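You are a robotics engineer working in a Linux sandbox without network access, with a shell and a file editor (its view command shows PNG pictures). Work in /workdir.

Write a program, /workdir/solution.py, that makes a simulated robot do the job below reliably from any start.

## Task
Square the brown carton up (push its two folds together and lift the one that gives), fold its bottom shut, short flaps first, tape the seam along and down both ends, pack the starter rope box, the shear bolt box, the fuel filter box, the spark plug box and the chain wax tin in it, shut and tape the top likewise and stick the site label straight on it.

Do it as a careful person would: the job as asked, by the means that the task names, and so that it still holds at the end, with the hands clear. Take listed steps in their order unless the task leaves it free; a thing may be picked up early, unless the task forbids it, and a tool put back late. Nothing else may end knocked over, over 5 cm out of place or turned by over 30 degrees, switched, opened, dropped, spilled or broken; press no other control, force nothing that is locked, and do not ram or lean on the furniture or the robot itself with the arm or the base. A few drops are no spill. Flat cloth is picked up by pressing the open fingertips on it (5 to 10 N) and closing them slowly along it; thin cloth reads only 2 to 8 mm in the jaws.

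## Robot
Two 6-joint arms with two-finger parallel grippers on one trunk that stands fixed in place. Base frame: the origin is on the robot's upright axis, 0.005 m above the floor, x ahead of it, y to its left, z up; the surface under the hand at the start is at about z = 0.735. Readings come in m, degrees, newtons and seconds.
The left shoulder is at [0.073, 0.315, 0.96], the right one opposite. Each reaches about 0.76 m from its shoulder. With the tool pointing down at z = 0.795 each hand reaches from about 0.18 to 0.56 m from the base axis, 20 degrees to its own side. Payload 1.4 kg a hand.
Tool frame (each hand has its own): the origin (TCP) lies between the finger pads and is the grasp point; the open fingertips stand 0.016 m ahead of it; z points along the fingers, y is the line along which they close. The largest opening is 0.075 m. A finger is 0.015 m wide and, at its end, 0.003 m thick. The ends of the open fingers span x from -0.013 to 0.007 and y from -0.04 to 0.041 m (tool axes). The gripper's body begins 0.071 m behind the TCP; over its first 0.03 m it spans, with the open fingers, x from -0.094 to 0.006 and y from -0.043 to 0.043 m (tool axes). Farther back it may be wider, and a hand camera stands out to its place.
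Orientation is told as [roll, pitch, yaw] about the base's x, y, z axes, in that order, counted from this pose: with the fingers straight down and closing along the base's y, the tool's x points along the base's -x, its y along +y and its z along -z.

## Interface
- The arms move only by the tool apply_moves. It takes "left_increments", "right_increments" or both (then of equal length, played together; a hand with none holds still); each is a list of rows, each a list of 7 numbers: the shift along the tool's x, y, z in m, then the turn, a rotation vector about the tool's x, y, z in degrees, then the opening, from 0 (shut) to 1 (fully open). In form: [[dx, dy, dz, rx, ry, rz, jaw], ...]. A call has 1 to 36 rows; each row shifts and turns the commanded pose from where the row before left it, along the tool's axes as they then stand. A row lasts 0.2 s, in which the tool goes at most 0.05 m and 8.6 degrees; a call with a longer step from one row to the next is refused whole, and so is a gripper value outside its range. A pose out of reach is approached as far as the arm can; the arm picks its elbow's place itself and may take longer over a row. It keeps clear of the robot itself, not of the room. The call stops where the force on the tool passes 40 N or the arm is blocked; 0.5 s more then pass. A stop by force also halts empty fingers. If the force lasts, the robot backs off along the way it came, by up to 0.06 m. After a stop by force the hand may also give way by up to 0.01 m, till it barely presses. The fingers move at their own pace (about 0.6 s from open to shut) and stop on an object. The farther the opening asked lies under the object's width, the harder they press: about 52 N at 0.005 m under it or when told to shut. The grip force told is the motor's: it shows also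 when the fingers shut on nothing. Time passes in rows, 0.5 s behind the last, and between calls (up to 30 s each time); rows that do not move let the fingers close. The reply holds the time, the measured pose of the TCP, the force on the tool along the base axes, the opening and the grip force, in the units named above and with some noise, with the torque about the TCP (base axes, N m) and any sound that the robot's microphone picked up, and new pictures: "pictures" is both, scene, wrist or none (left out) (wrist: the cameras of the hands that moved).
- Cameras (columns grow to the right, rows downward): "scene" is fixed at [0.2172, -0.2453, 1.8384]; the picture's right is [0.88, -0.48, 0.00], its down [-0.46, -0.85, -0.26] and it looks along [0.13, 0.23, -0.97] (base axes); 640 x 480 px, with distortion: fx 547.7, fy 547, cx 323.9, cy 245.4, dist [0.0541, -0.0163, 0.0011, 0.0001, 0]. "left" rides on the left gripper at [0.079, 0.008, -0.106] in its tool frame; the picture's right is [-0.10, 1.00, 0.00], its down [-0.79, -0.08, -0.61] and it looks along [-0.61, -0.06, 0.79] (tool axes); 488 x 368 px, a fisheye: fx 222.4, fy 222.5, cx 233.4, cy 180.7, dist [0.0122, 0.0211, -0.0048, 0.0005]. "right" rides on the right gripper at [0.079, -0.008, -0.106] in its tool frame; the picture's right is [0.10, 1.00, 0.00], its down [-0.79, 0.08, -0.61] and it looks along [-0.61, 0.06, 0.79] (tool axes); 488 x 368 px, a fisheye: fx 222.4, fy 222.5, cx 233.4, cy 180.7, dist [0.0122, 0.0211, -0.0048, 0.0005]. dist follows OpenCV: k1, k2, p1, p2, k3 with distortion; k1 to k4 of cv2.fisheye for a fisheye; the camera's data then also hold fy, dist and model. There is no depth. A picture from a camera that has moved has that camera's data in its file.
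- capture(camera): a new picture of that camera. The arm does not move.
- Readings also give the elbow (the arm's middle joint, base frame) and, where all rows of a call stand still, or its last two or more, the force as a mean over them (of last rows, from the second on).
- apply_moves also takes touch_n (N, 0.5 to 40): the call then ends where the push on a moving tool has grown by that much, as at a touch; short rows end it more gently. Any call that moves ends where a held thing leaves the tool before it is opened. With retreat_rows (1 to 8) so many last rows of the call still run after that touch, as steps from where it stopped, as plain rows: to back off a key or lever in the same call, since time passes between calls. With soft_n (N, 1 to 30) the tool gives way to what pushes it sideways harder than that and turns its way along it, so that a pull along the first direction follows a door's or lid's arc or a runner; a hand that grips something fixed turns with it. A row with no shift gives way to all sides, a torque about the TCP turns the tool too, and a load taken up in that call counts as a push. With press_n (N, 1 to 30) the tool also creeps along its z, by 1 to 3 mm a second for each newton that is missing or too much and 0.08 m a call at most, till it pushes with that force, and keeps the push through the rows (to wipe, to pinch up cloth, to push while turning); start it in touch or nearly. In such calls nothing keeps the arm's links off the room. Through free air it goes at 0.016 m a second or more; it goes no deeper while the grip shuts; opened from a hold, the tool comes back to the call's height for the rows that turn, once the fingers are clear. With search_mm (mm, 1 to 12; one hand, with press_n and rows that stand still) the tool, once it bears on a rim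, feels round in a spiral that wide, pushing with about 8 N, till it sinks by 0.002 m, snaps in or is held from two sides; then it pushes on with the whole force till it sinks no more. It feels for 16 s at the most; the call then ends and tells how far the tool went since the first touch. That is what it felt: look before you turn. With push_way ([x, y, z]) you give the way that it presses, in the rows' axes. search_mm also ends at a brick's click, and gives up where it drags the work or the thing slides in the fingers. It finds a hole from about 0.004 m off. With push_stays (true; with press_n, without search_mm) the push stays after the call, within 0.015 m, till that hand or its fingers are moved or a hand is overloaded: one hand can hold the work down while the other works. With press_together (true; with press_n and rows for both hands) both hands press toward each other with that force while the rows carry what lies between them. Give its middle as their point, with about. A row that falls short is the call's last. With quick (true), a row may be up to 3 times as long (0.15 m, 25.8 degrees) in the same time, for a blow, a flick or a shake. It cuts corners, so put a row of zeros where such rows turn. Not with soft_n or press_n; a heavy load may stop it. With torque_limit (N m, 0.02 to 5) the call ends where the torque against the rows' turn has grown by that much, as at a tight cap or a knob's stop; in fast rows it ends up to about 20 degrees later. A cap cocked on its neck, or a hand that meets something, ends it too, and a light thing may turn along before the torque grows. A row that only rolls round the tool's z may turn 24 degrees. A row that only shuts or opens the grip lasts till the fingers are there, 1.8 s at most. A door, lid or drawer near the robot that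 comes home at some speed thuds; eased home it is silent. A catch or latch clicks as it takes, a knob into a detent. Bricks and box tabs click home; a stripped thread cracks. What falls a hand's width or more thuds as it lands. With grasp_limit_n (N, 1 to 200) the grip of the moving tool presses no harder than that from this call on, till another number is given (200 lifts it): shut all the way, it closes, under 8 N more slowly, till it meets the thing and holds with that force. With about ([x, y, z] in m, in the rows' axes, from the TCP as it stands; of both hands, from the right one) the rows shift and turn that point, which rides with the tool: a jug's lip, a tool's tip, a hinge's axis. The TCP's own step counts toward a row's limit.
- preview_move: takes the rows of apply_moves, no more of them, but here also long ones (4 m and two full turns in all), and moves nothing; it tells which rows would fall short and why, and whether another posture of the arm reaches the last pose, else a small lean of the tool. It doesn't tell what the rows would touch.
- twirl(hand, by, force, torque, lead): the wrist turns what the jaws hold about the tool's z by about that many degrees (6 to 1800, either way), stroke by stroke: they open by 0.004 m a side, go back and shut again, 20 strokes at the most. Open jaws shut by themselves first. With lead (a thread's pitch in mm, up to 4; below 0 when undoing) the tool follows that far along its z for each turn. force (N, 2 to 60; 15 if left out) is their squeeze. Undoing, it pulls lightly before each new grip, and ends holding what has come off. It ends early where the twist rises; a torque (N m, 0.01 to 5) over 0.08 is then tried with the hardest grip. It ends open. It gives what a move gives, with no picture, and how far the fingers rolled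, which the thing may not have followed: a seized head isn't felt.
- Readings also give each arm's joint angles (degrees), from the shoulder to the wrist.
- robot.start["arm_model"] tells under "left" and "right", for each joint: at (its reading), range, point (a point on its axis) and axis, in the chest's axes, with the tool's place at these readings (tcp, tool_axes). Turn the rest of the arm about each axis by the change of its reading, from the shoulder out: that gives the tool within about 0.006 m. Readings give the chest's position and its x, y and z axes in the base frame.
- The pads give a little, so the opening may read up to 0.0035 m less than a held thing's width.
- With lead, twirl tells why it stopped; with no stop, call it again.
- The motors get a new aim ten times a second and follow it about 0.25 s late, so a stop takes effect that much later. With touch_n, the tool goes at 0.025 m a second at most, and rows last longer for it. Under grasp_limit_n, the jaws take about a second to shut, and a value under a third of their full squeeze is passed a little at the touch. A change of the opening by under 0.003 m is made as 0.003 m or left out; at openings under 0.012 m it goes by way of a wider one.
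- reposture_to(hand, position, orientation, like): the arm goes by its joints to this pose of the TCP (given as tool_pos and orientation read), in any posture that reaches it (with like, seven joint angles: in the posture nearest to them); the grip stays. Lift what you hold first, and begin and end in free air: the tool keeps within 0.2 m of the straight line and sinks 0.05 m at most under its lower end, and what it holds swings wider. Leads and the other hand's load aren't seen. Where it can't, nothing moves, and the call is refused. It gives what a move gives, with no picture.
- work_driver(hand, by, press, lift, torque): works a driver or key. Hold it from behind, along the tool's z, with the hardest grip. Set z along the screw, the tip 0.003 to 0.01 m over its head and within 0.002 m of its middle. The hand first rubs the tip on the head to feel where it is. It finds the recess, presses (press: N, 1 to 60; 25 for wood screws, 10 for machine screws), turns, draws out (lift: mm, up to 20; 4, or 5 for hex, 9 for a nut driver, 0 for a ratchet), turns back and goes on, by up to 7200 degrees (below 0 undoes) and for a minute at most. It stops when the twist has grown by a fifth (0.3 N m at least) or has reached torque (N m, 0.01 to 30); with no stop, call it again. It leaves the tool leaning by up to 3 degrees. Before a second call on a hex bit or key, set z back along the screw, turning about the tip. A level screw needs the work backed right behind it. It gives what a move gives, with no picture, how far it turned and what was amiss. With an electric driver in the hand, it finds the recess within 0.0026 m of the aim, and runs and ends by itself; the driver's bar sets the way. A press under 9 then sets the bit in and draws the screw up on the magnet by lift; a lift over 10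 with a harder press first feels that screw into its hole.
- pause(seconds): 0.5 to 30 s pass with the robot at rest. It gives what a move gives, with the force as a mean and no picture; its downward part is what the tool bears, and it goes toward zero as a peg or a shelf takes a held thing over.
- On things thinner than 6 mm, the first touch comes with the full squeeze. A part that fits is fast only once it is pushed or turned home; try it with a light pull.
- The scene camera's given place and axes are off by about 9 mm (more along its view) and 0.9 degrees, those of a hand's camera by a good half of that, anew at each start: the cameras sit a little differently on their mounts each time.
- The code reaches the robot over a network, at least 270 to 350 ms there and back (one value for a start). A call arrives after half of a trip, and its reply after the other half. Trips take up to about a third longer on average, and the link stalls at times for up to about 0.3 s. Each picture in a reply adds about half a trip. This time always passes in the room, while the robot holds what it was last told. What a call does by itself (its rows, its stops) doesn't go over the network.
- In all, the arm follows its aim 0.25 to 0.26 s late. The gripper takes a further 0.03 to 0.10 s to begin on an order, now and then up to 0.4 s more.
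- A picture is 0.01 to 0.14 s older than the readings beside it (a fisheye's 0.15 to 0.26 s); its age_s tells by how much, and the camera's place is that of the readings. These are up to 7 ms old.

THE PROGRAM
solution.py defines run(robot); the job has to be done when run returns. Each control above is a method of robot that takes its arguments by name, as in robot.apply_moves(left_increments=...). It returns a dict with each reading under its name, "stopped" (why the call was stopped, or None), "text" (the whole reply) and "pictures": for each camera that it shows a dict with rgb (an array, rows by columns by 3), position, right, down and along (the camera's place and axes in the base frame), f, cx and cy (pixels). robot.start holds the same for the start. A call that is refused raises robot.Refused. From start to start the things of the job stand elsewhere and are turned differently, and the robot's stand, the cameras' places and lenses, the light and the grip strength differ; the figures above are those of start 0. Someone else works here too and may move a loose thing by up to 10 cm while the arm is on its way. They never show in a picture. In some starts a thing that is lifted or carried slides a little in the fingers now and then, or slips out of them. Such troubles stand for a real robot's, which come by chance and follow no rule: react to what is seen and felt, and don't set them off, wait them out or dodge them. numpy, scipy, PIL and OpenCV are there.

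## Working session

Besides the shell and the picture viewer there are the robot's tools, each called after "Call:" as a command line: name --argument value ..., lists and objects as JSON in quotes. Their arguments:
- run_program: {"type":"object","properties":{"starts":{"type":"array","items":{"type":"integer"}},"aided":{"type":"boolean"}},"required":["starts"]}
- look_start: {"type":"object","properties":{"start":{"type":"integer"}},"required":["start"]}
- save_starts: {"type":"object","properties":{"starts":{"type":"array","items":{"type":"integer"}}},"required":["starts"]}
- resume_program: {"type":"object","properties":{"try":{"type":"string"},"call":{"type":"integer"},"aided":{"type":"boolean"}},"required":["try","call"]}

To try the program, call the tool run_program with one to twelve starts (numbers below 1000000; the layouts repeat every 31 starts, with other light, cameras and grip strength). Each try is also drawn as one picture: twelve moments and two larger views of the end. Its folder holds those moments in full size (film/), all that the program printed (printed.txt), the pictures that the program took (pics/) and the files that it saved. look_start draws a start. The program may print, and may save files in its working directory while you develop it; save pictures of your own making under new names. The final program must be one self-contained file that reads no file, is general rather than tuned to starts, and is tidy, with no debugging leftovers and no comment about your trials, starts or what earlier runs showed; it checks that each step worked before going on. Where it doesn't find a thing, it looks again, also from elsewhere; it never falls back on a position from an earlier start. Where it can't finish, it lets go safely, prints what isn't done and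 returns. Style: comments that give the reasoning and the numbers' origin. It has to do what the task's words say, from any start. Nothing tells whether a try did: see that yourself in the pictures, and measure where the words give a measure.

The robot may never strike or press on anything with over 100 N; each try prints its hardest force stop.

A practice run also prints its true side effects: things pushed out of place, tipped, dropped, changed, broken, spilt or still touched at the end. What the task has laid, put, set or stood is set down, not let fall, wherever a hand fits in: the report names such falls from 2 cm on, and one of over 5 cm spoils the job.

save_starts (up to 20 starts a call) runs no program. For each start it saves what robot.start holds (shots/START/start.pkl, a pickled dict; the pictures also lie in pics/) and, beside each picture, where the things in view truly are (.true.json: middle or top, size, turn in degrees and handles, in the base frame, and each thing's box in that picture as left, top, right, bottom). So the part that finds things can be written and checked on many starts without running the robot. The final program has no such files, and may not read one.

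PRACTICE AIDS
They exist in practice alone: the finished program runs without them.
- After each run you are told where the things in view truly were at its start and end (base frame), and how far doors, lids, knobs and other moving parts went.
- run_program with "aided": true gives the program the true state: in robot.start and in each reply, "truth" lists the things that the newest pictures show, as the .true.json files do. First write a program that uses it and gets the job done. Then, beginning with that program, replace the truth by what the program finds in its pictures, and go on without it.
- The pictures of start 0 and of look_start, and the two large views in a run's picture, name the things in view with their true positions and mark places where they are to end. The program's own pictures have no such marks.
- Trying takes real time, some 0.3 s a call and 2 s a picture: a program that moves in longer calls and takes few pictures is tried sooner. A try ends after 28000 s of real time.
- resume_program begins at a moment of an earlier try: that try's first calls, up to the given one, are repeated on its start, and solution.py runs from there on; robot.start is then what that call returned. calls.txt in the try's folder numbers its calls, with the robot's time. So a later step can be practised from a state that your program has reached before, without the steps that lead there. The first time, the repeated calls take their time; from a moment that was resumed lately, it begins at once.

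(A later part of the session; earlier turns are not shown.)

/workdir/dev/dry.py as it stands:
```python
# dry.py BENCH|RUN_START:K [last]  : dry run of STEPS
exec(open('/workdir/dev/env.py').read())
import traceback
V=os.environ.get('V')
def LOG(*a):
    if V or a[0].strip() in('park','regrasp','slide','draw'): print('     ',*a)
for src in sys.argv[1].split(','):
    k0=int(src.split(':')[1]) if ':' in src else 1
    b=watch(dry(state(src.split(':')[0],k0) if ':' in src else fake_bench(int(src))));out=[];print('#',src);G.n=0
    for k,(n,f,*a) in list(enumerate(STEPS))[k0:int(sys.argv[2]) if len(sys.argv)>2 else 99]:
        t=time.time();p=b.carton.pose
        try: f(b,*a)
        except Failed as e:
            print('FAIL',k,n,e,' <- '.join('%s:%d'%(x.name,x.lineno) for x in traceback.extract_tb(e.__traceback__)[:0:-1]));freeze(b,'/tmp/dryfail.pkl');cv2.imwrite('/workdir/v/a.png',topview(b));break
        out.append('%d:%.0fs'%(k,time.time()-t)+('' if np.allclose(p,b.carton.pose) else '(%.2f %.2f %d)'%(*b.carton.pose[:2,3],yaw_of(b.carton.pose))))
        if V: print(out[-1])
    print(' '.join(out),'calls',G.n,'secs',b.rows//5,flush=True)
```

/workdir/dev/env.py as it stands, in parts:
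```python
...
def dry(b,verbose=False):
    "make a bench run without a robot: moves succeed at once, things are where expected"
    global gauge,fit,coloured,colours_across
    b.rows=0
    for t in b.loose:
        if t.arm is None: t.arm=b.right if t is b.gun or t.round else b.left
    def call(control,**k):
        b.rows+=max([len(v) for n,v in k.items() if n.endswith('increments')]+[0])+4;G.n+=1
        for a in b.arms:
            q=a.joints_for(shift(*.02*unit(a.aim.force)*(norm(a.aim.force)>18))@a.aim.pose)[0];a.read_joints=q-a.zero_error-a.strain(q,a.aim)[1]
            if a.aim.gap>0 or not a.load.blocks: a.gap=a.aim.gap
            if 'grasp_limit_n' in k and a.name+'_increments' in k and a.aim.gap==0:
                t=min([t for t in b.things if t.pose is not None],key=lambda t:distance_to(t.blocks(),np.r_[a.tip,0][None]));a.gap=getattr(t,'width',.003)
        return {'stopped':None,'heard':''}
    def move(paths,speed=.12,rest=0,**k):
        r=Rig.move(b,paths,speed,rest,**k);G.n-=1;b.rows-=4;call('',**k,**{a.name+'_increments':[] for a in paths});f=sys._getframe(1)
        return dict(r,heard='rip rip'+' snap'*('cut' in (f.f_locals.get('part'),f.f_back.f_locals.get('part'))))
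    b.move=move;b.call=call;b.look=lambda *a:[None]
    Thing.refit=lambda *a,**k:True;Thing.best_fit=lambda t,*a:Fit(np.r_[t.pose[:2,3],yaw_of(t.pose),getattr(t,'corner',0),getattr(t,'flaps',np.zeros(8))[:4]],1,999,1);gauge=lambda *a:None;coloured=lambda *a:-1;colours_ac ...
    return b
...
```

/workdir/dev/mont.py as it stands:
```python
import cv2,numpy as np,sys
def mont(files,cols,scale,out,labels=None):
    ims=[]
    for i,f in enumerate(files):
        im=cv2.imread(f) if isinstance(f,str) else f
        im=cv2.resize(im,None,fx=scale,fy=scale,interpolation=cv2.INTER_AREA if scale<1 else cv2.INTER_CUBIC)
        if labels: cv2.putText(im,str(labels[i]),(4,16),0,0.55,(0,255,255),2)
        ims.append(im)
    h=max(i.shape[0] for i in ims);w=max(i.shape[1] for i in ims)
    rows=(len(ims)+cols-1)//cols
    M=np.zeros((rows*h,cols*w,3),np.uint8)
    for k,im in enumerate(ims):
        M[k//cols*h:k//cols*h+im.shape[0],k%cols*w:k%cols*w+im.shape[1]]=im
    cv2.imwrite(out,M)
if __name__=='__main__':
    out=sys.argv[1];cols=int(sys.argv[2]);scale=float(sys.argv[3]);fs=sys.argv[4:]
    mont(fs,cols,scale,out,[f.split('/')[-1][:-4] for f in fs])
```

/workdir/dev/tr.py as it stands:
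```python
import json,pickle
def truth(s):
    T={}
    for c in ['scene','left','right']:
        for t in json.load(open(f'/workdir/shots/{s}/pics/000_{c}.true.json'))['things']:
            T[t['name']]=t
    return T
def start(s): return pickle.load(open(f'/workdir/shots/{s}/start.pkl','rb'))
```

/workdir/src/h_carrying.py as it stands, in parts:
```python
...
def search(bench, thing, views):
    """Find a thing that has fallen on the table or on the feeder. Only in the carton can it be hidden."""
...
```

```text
truly, parts that move: brown carton back bottom flap turns from 90 (shut) to 0 (open) degrees: 0 at the start, -5.9 to 90.6 on the way, 90.5 at the end; brown carton front bottom flap turns from 90 (shut) to 0 (open) degrees: 0 at the start, -1.5 to 90.5 on the way, 90.5 at the end; brown carton left bottom flap turns from 90 (shut) to 0 (open) degrees: 0 at the start, 0 to 161.5 on the way, 96.2 at the end; brown carton right bottom flap turns from 90 (shut) to 0 (open) degrees: -0 at the start, -1.1 to 157.9 on the way, 94.1 at the end; brown carton back wall turns from 90 (shut) to 0 (open) degrees: 178 at the start, 45 to 178 on the way, 88.3 at the end; brown carton left wall turns from 90 (shut) to 0 (open) degrees: 2 at the start, 2 to 135 on the way, 91.7 at the end; brown carton right wall turns from 90 (shut) to 0 (open) degrees: 2 at the start, 2 to 135 on the way, 91.7 at the end; brown carton left top flap turns from 90 (shut) to 0 (open) degrees: 0 at the start, 0 to 0.7 on the way, 0.6 at the end

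start 212: the program ran to its end; ended at 476 s after 138 calls; force stops 0; side effects: sp gun is still touched; picture: runs/185_start212/film.png
truly, at the start (base frame, m): brown carton middle [0.497, 0.008, 0.732], turned -70.0 degrees; starter rope box middle [0.337, 0.183, 0.742], turned -147.0 degrees; brown carton inside top [0.456, -0.007, 0.809], turned -70.0 degrees; shear bolt box middle [0.427, 0.394, 0.745], turned 136.0 degrees; fuel filter box middle [0.286, 0.36, 0.749], turned -176.0 degrees; spark plug box middle [0.312, 0.065, 0.743], turned 103.0 degrees; chain wax tin middle [0.608, -0.568, 0.748], turned -179.0 degrees; site label middle [0.465, 0.257, 0.806], turned -105.0 degrees; brown carton back bottom flap middle [0.466, -0.163, 0.741], turned to 0.0 degrees (shut 90.0, open 0.0); brown carton front bottom flap middle [0.414, -0.022, 0.732], turned to 0.0 degrees (shut 90.0, open 0.0); brown carton left bottom flap middle [0.406, 0.012, 0.739], turned to 0.0 degrees (shut 90.0, open 0.0); brown carton right bottom flap middle [0.482, -0.195, 0.735], turned to -0.0 degrees (shut 90.0, open 0.0); brown carton back wall middle [0.55, -0.132, 0.741], turned to 178.0 degrees (shut 90.0, open 0.0); brown carton left wall middle [0.485, 0.041, 0.739], turned to 2.0 degrees (shut 90.0, open 0.0); brown carton right wall middle [0.562, -0.165, 0.735], turned to 2.0 degrees (shut 90.0, open 0.0); brown carton back top flap middle [0.633, -0.101, 0.741], turned to 0.0 degrees (shut 90.0, open 0.0)
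truly, at the end (base frame, m): brown carton middle [0.422, -0.051, 0.857], turned 178.0 degrees; starter rope box middle [0.337, 0.183, 0.742], turned -147.0 degrees; brown carton inside top [0.419, -0.128, 0.901], turned 178.0 degrees; shear bolt box middle [0.427, 0.394, 0.745], turned 136.0 degrees; fuel filter box middle [0.286, 0.36, 0.749], turned -176.0 degrees; spark plug box middle [0.287, 0.279, 0.743], turned 175.0 degrees; chain wax tin middle [0.608, -0.568, 0.748], turned -179.0 degrees; site label middle [0.465, 0.257, 0.806], turned -105.0 degrees; red tape gun middle [0.257, -0.175, 1.121], turned -19.0 degrees; brown carton right bottom flap middle [0.348, -0.124, 0.901], turned to 94.5 degrees (shut 90.0, open 0.0); brown carton right wall middle [0.309, -0.124, 0.857], turned to 92.0 degrees (shut 90.0, open 0.0); brown carton front bottom flap middle [0.42, -0.089, 0.907], turned to 90.5 degrees (shut 90.0, open 0.0); brown carton back bottom flap middle [0.422, -0.167, 0.907], turned to 90.5 degrees (shut 90.0, open 0.0); brown carton right top flap middle [0.309, -0.124, 0.772], turned to 0.0 degrees (shut 90.0, open 0.0); brown carton back wall middle [0.421, -0.205, 0.857], turned to 88.0 degrees (shut 90.0, open 0.0); brown carton front top flap middle [0.421, -0.052, 0.768], turned to 1.0 degrees (shut 90.0, open 0.0)
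truly, parts that move: brown carton back bottom flap turns from 90 (shut) to 0 (open) degrees: 0 at the start, -6.4 to 90.6 on the way, 90.5 at the end; brown carton front bottom flap turns from 90 (shut) to 0 (open) degrees: 0 at the start, -1.5 to 90.5 on the way, 90.5 at the end; brown carton left bottom flap turns from 90 (shut) to 0 (open) degrees: 0 at the start, 0 to 164.1 on the way, 97.8 at the end; brown carton right bottom flap turns from 90 (shut) to 0 (open) degrees: -0 at the start, -0 to 158.3 on the way, 94.5 at the end; brown carton back wall turns from 90 (shut) to 0 (open) degrees: 178 at the start, 45 to 178 on the way, 88 at the end; brown carton left wall turns from 90 (shut) to 0 (open) degrees: 2 at the start, 2 to 135 on the way, 92 at the end; brown carton right wall turns from 90 (shut) to 0 (open) degrees: 2 at the start, 2 to 135 on the way, 92 at the end; brown carton back top flap turns from 90 (shut) to 0 (open) degrees: 0 at the start, 0 to 0.8 on the way, 0.8 at the end

start 195: the program ran to its end; ended at 443 s after 124 calls; force stops 0; side effects: sp gun is still touched; picture: runs/185_start195/film.png
truly, at the start (base frame, m): brown carton middle [0.425, -0.078, 0.74], turned -67.0 degrees; starter rope box middle [0.666, 0.333, 0.75], turned -86.0 degrees; brown carton inside top [0.384, -0.096, 0.816], turned -67.0 degrees; shear bolt box middle [0.435, 0.279, 0.753], turned -81.0 degrees; fuel filter box middle [0.534, 0.159, 0.757], turned 98.0 degrees; spark plug box middle [0.409, 0.148, 0.751], turned -103.0 degrees; chain wax tin middle [0.571, -0.554, 0.755], turned 37.0 degrees; site label middle [0.642, 0.148, 0.813], turned -95.0 degrees; brown carton left bottom flap middle [0.334, -0.079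, 0.746], turned to 0.0 degrees (shut 90.0, open 0.0); brown carton front bottom flap middle [0.344, -0.113, 0.74], turned to 0.0 degrees (shut 90.0, open 0.0); brown carton left wall middle [0.412, -0.046, 0.746], turned to 2.0 degrees (shut 90.0, open 0.0); brown carton back bottom flap middle [0.403, -0.251, 0.749], turned to 0.0 degrees (shut 90.0, open 0.0); brown carton back wall middle [0.485, -0.216, 0.749], turned to 178.0 degrees (shut 90.0, open 0.0); brown carton left top flap middle [0.49, -0.012, 0.746], turned to 0.0 degrees (shut 90.0, open 0.0); brown carton right bottom flap middle [0.42, -0.282, 0.742], turned to -0.0 degrees (shut 90.0, open 0.0); brown carton front top flap middle [0.507, -0.043, 0.74], turned to 0.0 degrees (shut 90.0, open 0.0)
truly, at the end (base frame, m): brown carton middle [0.416, -0.047, 0.864], turned 179.0 degrees; starter rope box middle [0.666, 0.333, 0.75], turned -86.0 degrees; brown carton inside top [0.414, -0.123, 0.909], turned 179.0 degrees; shear bolt box middle [0.435, 0.279, 0.753], turned -81.0 degrees; fuel filter box middle [0.534, 0.159, 0.757], turned 98.0 degrees; spark plug box middle [0.409, 0.148, 0.751], turned -103.0 degrees; chain wax tin middle [0.571, -0.554, 0.755], turned 37.0 degrees; site label middle [0.642, 0.148, 0.813], turned -95.0 degrees; red tape gun middle [0.25, -0.184, 1.135], turned -17.0 degrees; brown carton right wall middle [0.304, -0.121, 0.864], turned to 91.3 degrees (shut 90.0, open 0.0); brown carton right bottom flap middle [0.342, -0.121, 0.908], turned to 94.2 degrees (shut 90.0, open 0.0); brown carton right top flap middle [0.304, -0.121, 0.779], turned to -0.1 degrees (shut 90.0, open 0.0); brown carton front bottom flap middle [0.415, -0.085, 0.915], turned to 90.5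 degrees (shut 90.0, open 0.0); brown carton front top flap middle [0.416, -0.048, 0.775], turned to 1.3 degrees (shut 90.0, open 0.0); brown carton back bottom flap middle [0.417, -0.162, 0.915], turned to 90.5 degrees (shut 90.0, open 0.0); brown carton back wall middle [0.416, -0.2, 0.864], turned to 88.7 degrees (shut 90.0, open 0.0)
truly, parts that move: brown carton left bottom flap turns from 90 (shut) to 0 (open) degrees: 0 at the start, 0 to 161.5 on the way, 96.1 at the end; brown carton front bottom flap turns from 90 (shut) to 0 (open) degrees: 0 at the start, -1.5 to 90.5 on the way, 90.5 at the end; brown carton left wall turns from 90 (shut) to 0 (open) degrees: 2 at the start, 2 to 135 on the way, 91.3 at the end; brown carton back bottom flap turns from 90 (shut) to 0 (open) degrees: 0 at the start, -6.6 to 90.6 on the way, 90.5 at the end; brown carton back wall turns from 90 (shut) to 0 (open) degrees: 178 at the start, 45 to 178 on the way, 88.7 at the end; brown carton left top flap turns from 90 (shut) to 0 (open) degrees: 0 at the start, 0 to 0 on the way, -0 at the end; brown carton right bottom flap turns from 90 (shut) to 0 (open) degrees: -0 at the start, -0.4 to 156.3 on the way, 94.2 at the end; brown carton front top flap turns from 90 (shut) to 0 (open) degrees: 0 at the start, 0 to 2.2 on the way, 1.3 at the end

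start 201: the program ran to its end; ended at 459 s after 140 calls; force stops 0; side effects: sp gun is still touched; picture: runs/185_start201/film.png
truly, at the start (base frame, m): brown carton middle [0.444, 0.006, 0.734], turned -90.0 degrees; starter rope box middle [0.311, 0.406, 0.744], turned -1.0 degrees; brown carton inside top [0.399, 0.006, 0.811], turned -90.0 degrees; shear bolt box middle [0.491, 0.366, 0.747], turned -61.0 degrees; fuel filter box middle [0.382, 0.215, 0.751], turned -123.0 degrees; spark plug box middle [0.28, 0.161, 0.745], turned -91.0 degrees; chain wax tin middle [0.332, -0.509, 0.75], turned 132.0 degrees; site label middle [0.55, 0.22, 0.807], turned -90.0 degrees; brown carton back bottom flap middle [0.355, -0.144, 0.743], turned to 0.0 degrees (shut 90.0, open 0.0); brown carton front bottom flap middle [0.355, 0.006, 0.734], turned to 0.0 degrees (shut 90.0, open 0.0); brown carton left bottom flap middle [0.359, 0.041, 0.74], turned to 0.0 degrees (shut 90.0, open 0.0); brown carton back wall middle [0.443, -0.144, 0.743], turned to 178.0 degrees (shut 90.0, open 0.0); brown carton left wall middle [0.444, 0.041, 0.74], turned to 2.0 degrees (shut 90.0, open 0.0); brown carton back top flap middle [0.532, -0.145, 0.743], turned to 0.0 degrees (shut 90.0, open 0.0); brown carton front top flap middle [0.533, 0.005, 0.734], turned to 0.0 degrees (shut 90.0, open 0.0); brown carton left top flap middle [0.529, 0.04, 0.74], turned to 0.0 degrees (shut 90.0, open 0.0)
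truly, at the end (base frame, m): brown carton middle [0.386, 0.0, 0.859], turned -169.0 degrees; starter rope box middle [0.311, 0.406, 0.744], turned -1.0 degrees; brown carton inside top [0.401, -0.075, 0.903], turned -169.0 degrees; shear bolt box middle [0.491, 0.366, 0.747], turned -61.0 degrees; fuel filter box middle [0.319, 0.3, 0.751], turned 180.0 degrees; spark plug box middle [0.415, 0.438, 0.745], turned 56.0 degrees; chain wax tin middle [0.332, -0.509, 0.75], turned 132.0 degrees; site label middle [0.55, 0.22, 0.807], turned -90.0 degrees; red tape gun middle [0.247, -0.165, 1.129], turned -8.0 degrees; brown carton right bottom flap middle [0.33, -0.088, 0.899], turned to 99.0 degrees (shut 90.0, open 0.0); brown carton right wall middle [0.293, -0.096, 0.859], turned to 91.3 degrees (shut 90.0, open 0.0); brown carton front bottom flap middle [0.394, -0.037, 0.909], turned to 90.7 degrees (shut 90.0, open 0.0); brown carton back bottom flap middle [0.412, -0.113, 0.909], turned to 90.5 degrees (shut 90.0, open 0.0); brown carton right top flap middle [0.293, -0.096, 0.774], turned to -0.0 degrees (shut 90.0, open 0.0); brown carton back wall middle [0.419, -0.15, 0.859], turned to 88.7 degrees (shut 90.0, open 0.0); brown carton left bottom flap middle [0.475, -0.062, 0.901], turned to 96.1 degrees (shut 90.0, open 0.0)
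truly, parts that move: brown carton back bottom flap turns from 90 (shut) to 0 (open) degrees: 0 at the start, -8.1 to 90.6 on the way, 90.5 at the end; brown carton front bottom flap turns from 90 (shut) to 0 (open) degrees: 0 at the start, -1.5 to 90.7 on the way, 90.7 at the end; brown carton left bottom flap turns from 90 (shut) to 0 (open) degrees: 0 at the start, 0 to 161.4 on the way, 96.1 at the end; brown carton back wall turns from 90 (shut) to 0 (open) degrees: 178 at the start, 45 to 178 on the way, 88.7 at the end; brown carton left wall turns from 90 (shut) to 0 (open) degrees: 2 at the start, 2 to 135 on the way, 91.3 at the end; brown carton back top flap turns from 90 (shut) to 0 (open) degrees: 0 at the start, 0 to 0.7 on the way, 0.6 at the end; brown carton front top flap turns from 90 (shut) to 0 (open) degrees: 0 at the start, 0 to 1.5 on the way, 0.8 at the end; brown carton left top flap turns from 90 (shut) to 0 (open) degrees: 0 at the start, 0 to 0 on the way, 0 at the end
```

```bash
cd /workdir && sed -i 's/fit=lambda \*a:Fit(np.zeros(4),1,999,0)/fit=lambda *a:Fit(np.zeros(len(a[2])),1,999,0)/' dev/env.py && cat > dev/lat.py <<'E'
import glob,re,sys
for f in sorted(glob.glob('/workdir/runs/%s_*/log.txt'%sys.argv[1])):
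    s=f.split('/')[-2][9:]
    for l in open(f):
        m=re.search(r'^\s+(\w+) (\d+) (True|False).*roller\[\s*(\S+)\s+(\S+)',l)
        if m and m[1] not in('cut','away','first_part','far_wall'): s+=' %s %s'%(m[1][:2],m[5])
        m=re.search(r'lined up #\d+ \[(.*?)\] (\S+) (\S+)',l)
        if m: s+=' [%s|%.1f]'%(','.join('%.0f'%float(x) for x in m[1].split()),float(m[2]))
        m=re.search(r'gauge #\d+ tape gun \[(.*?)\]',l)
        if m: s+=' G%.0f'%float(m[1].split()[2])
    print(s)
E
python3 dev/lat.py 185; python3 dev/dry.py 20 | tail -1
```

```text
110 G3 [-3,-0,-1|1.0] st 3 on 4 al 0 [-1,-1,0|0.9]
132 G1 [-3,-2,-2|1.0] st 2 on 4 al -1 [-2,0,1|1.0] to 2 ro 1 ne 7 ta 7
148 G1 [-2,-4,-2|1.0] st -1 on 2 al -3 [-0,3,0|0.9] to 4 ro 1 ne 5
172 G1 [-2,-3,-1|1.0] st 0 on 3 al -5 [-2,-0,1|0.9] to -2 ro -1 ne -1
195 G1 [-4,-4,-3|1.0] st 0 on -2 al -6 [-6,2,0|1.0] to 3 ro -4 ne 2
197 G1 [-3,-3,-2|1.0] st 8 on 7 al 1 [3,2,1|1.0] to 2 ro 4 ne 6
201 G1 [-3,-1,-1|0.9] st 0 on 2 al -3 [-6,2,1|1.0] to 3 ro 1 ne 5
203 G1 [-3,-1,-3|1.0] st 8 on 10 al 5 [-4,-2,1|1.0] to 4 ro 3 ne 6
212 G2 [-2,-4,-3|1.0] st -1 on 2 al -1 [-4,2,0|1.0] to 6 ro 3 ne 5
218 G1 [-2,-1,-3|1.0] st 2 on 2 al -3 [0,3,1|0.9] to 6 ro 2 ne 4 ta 4
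223 G1 [-3,-1,-3|0.9] st -2 on 3 al -6 [-10,2,1|0.9] to 2 ro -4 ne -1
68 G1 [-3,1,-2|1.0] st -1 on 5 al -5 [-10,-0,0|1.0] to 3 ro -1 ne 1
1:11s(0.38 -0.11 -91) 2:2s(0.38 -0.10 -90) 3:3s 4:4s(0.42 -0.13 -179) 5:2s 6:1s 7:4s(0.42 -0.12 180) 8:5s(0.36 -0.03 -90) 9:3s 10:3s 11:3s 12:6s 13:3s 14:6s(0.44 -0.03 -161) 15:3s 16:0s 17:3s 18:2s 19:0s calls 238 secs 866
```

```bash
cd /workdir && python3 dev/final.py && grep -c "" solution.py && grep -n "LAT(" solution.py; cp solution.py /tmp/final_186.py
```

```text
unused arg facing tool
undefined set()
2887 lines; long: []
2887
```

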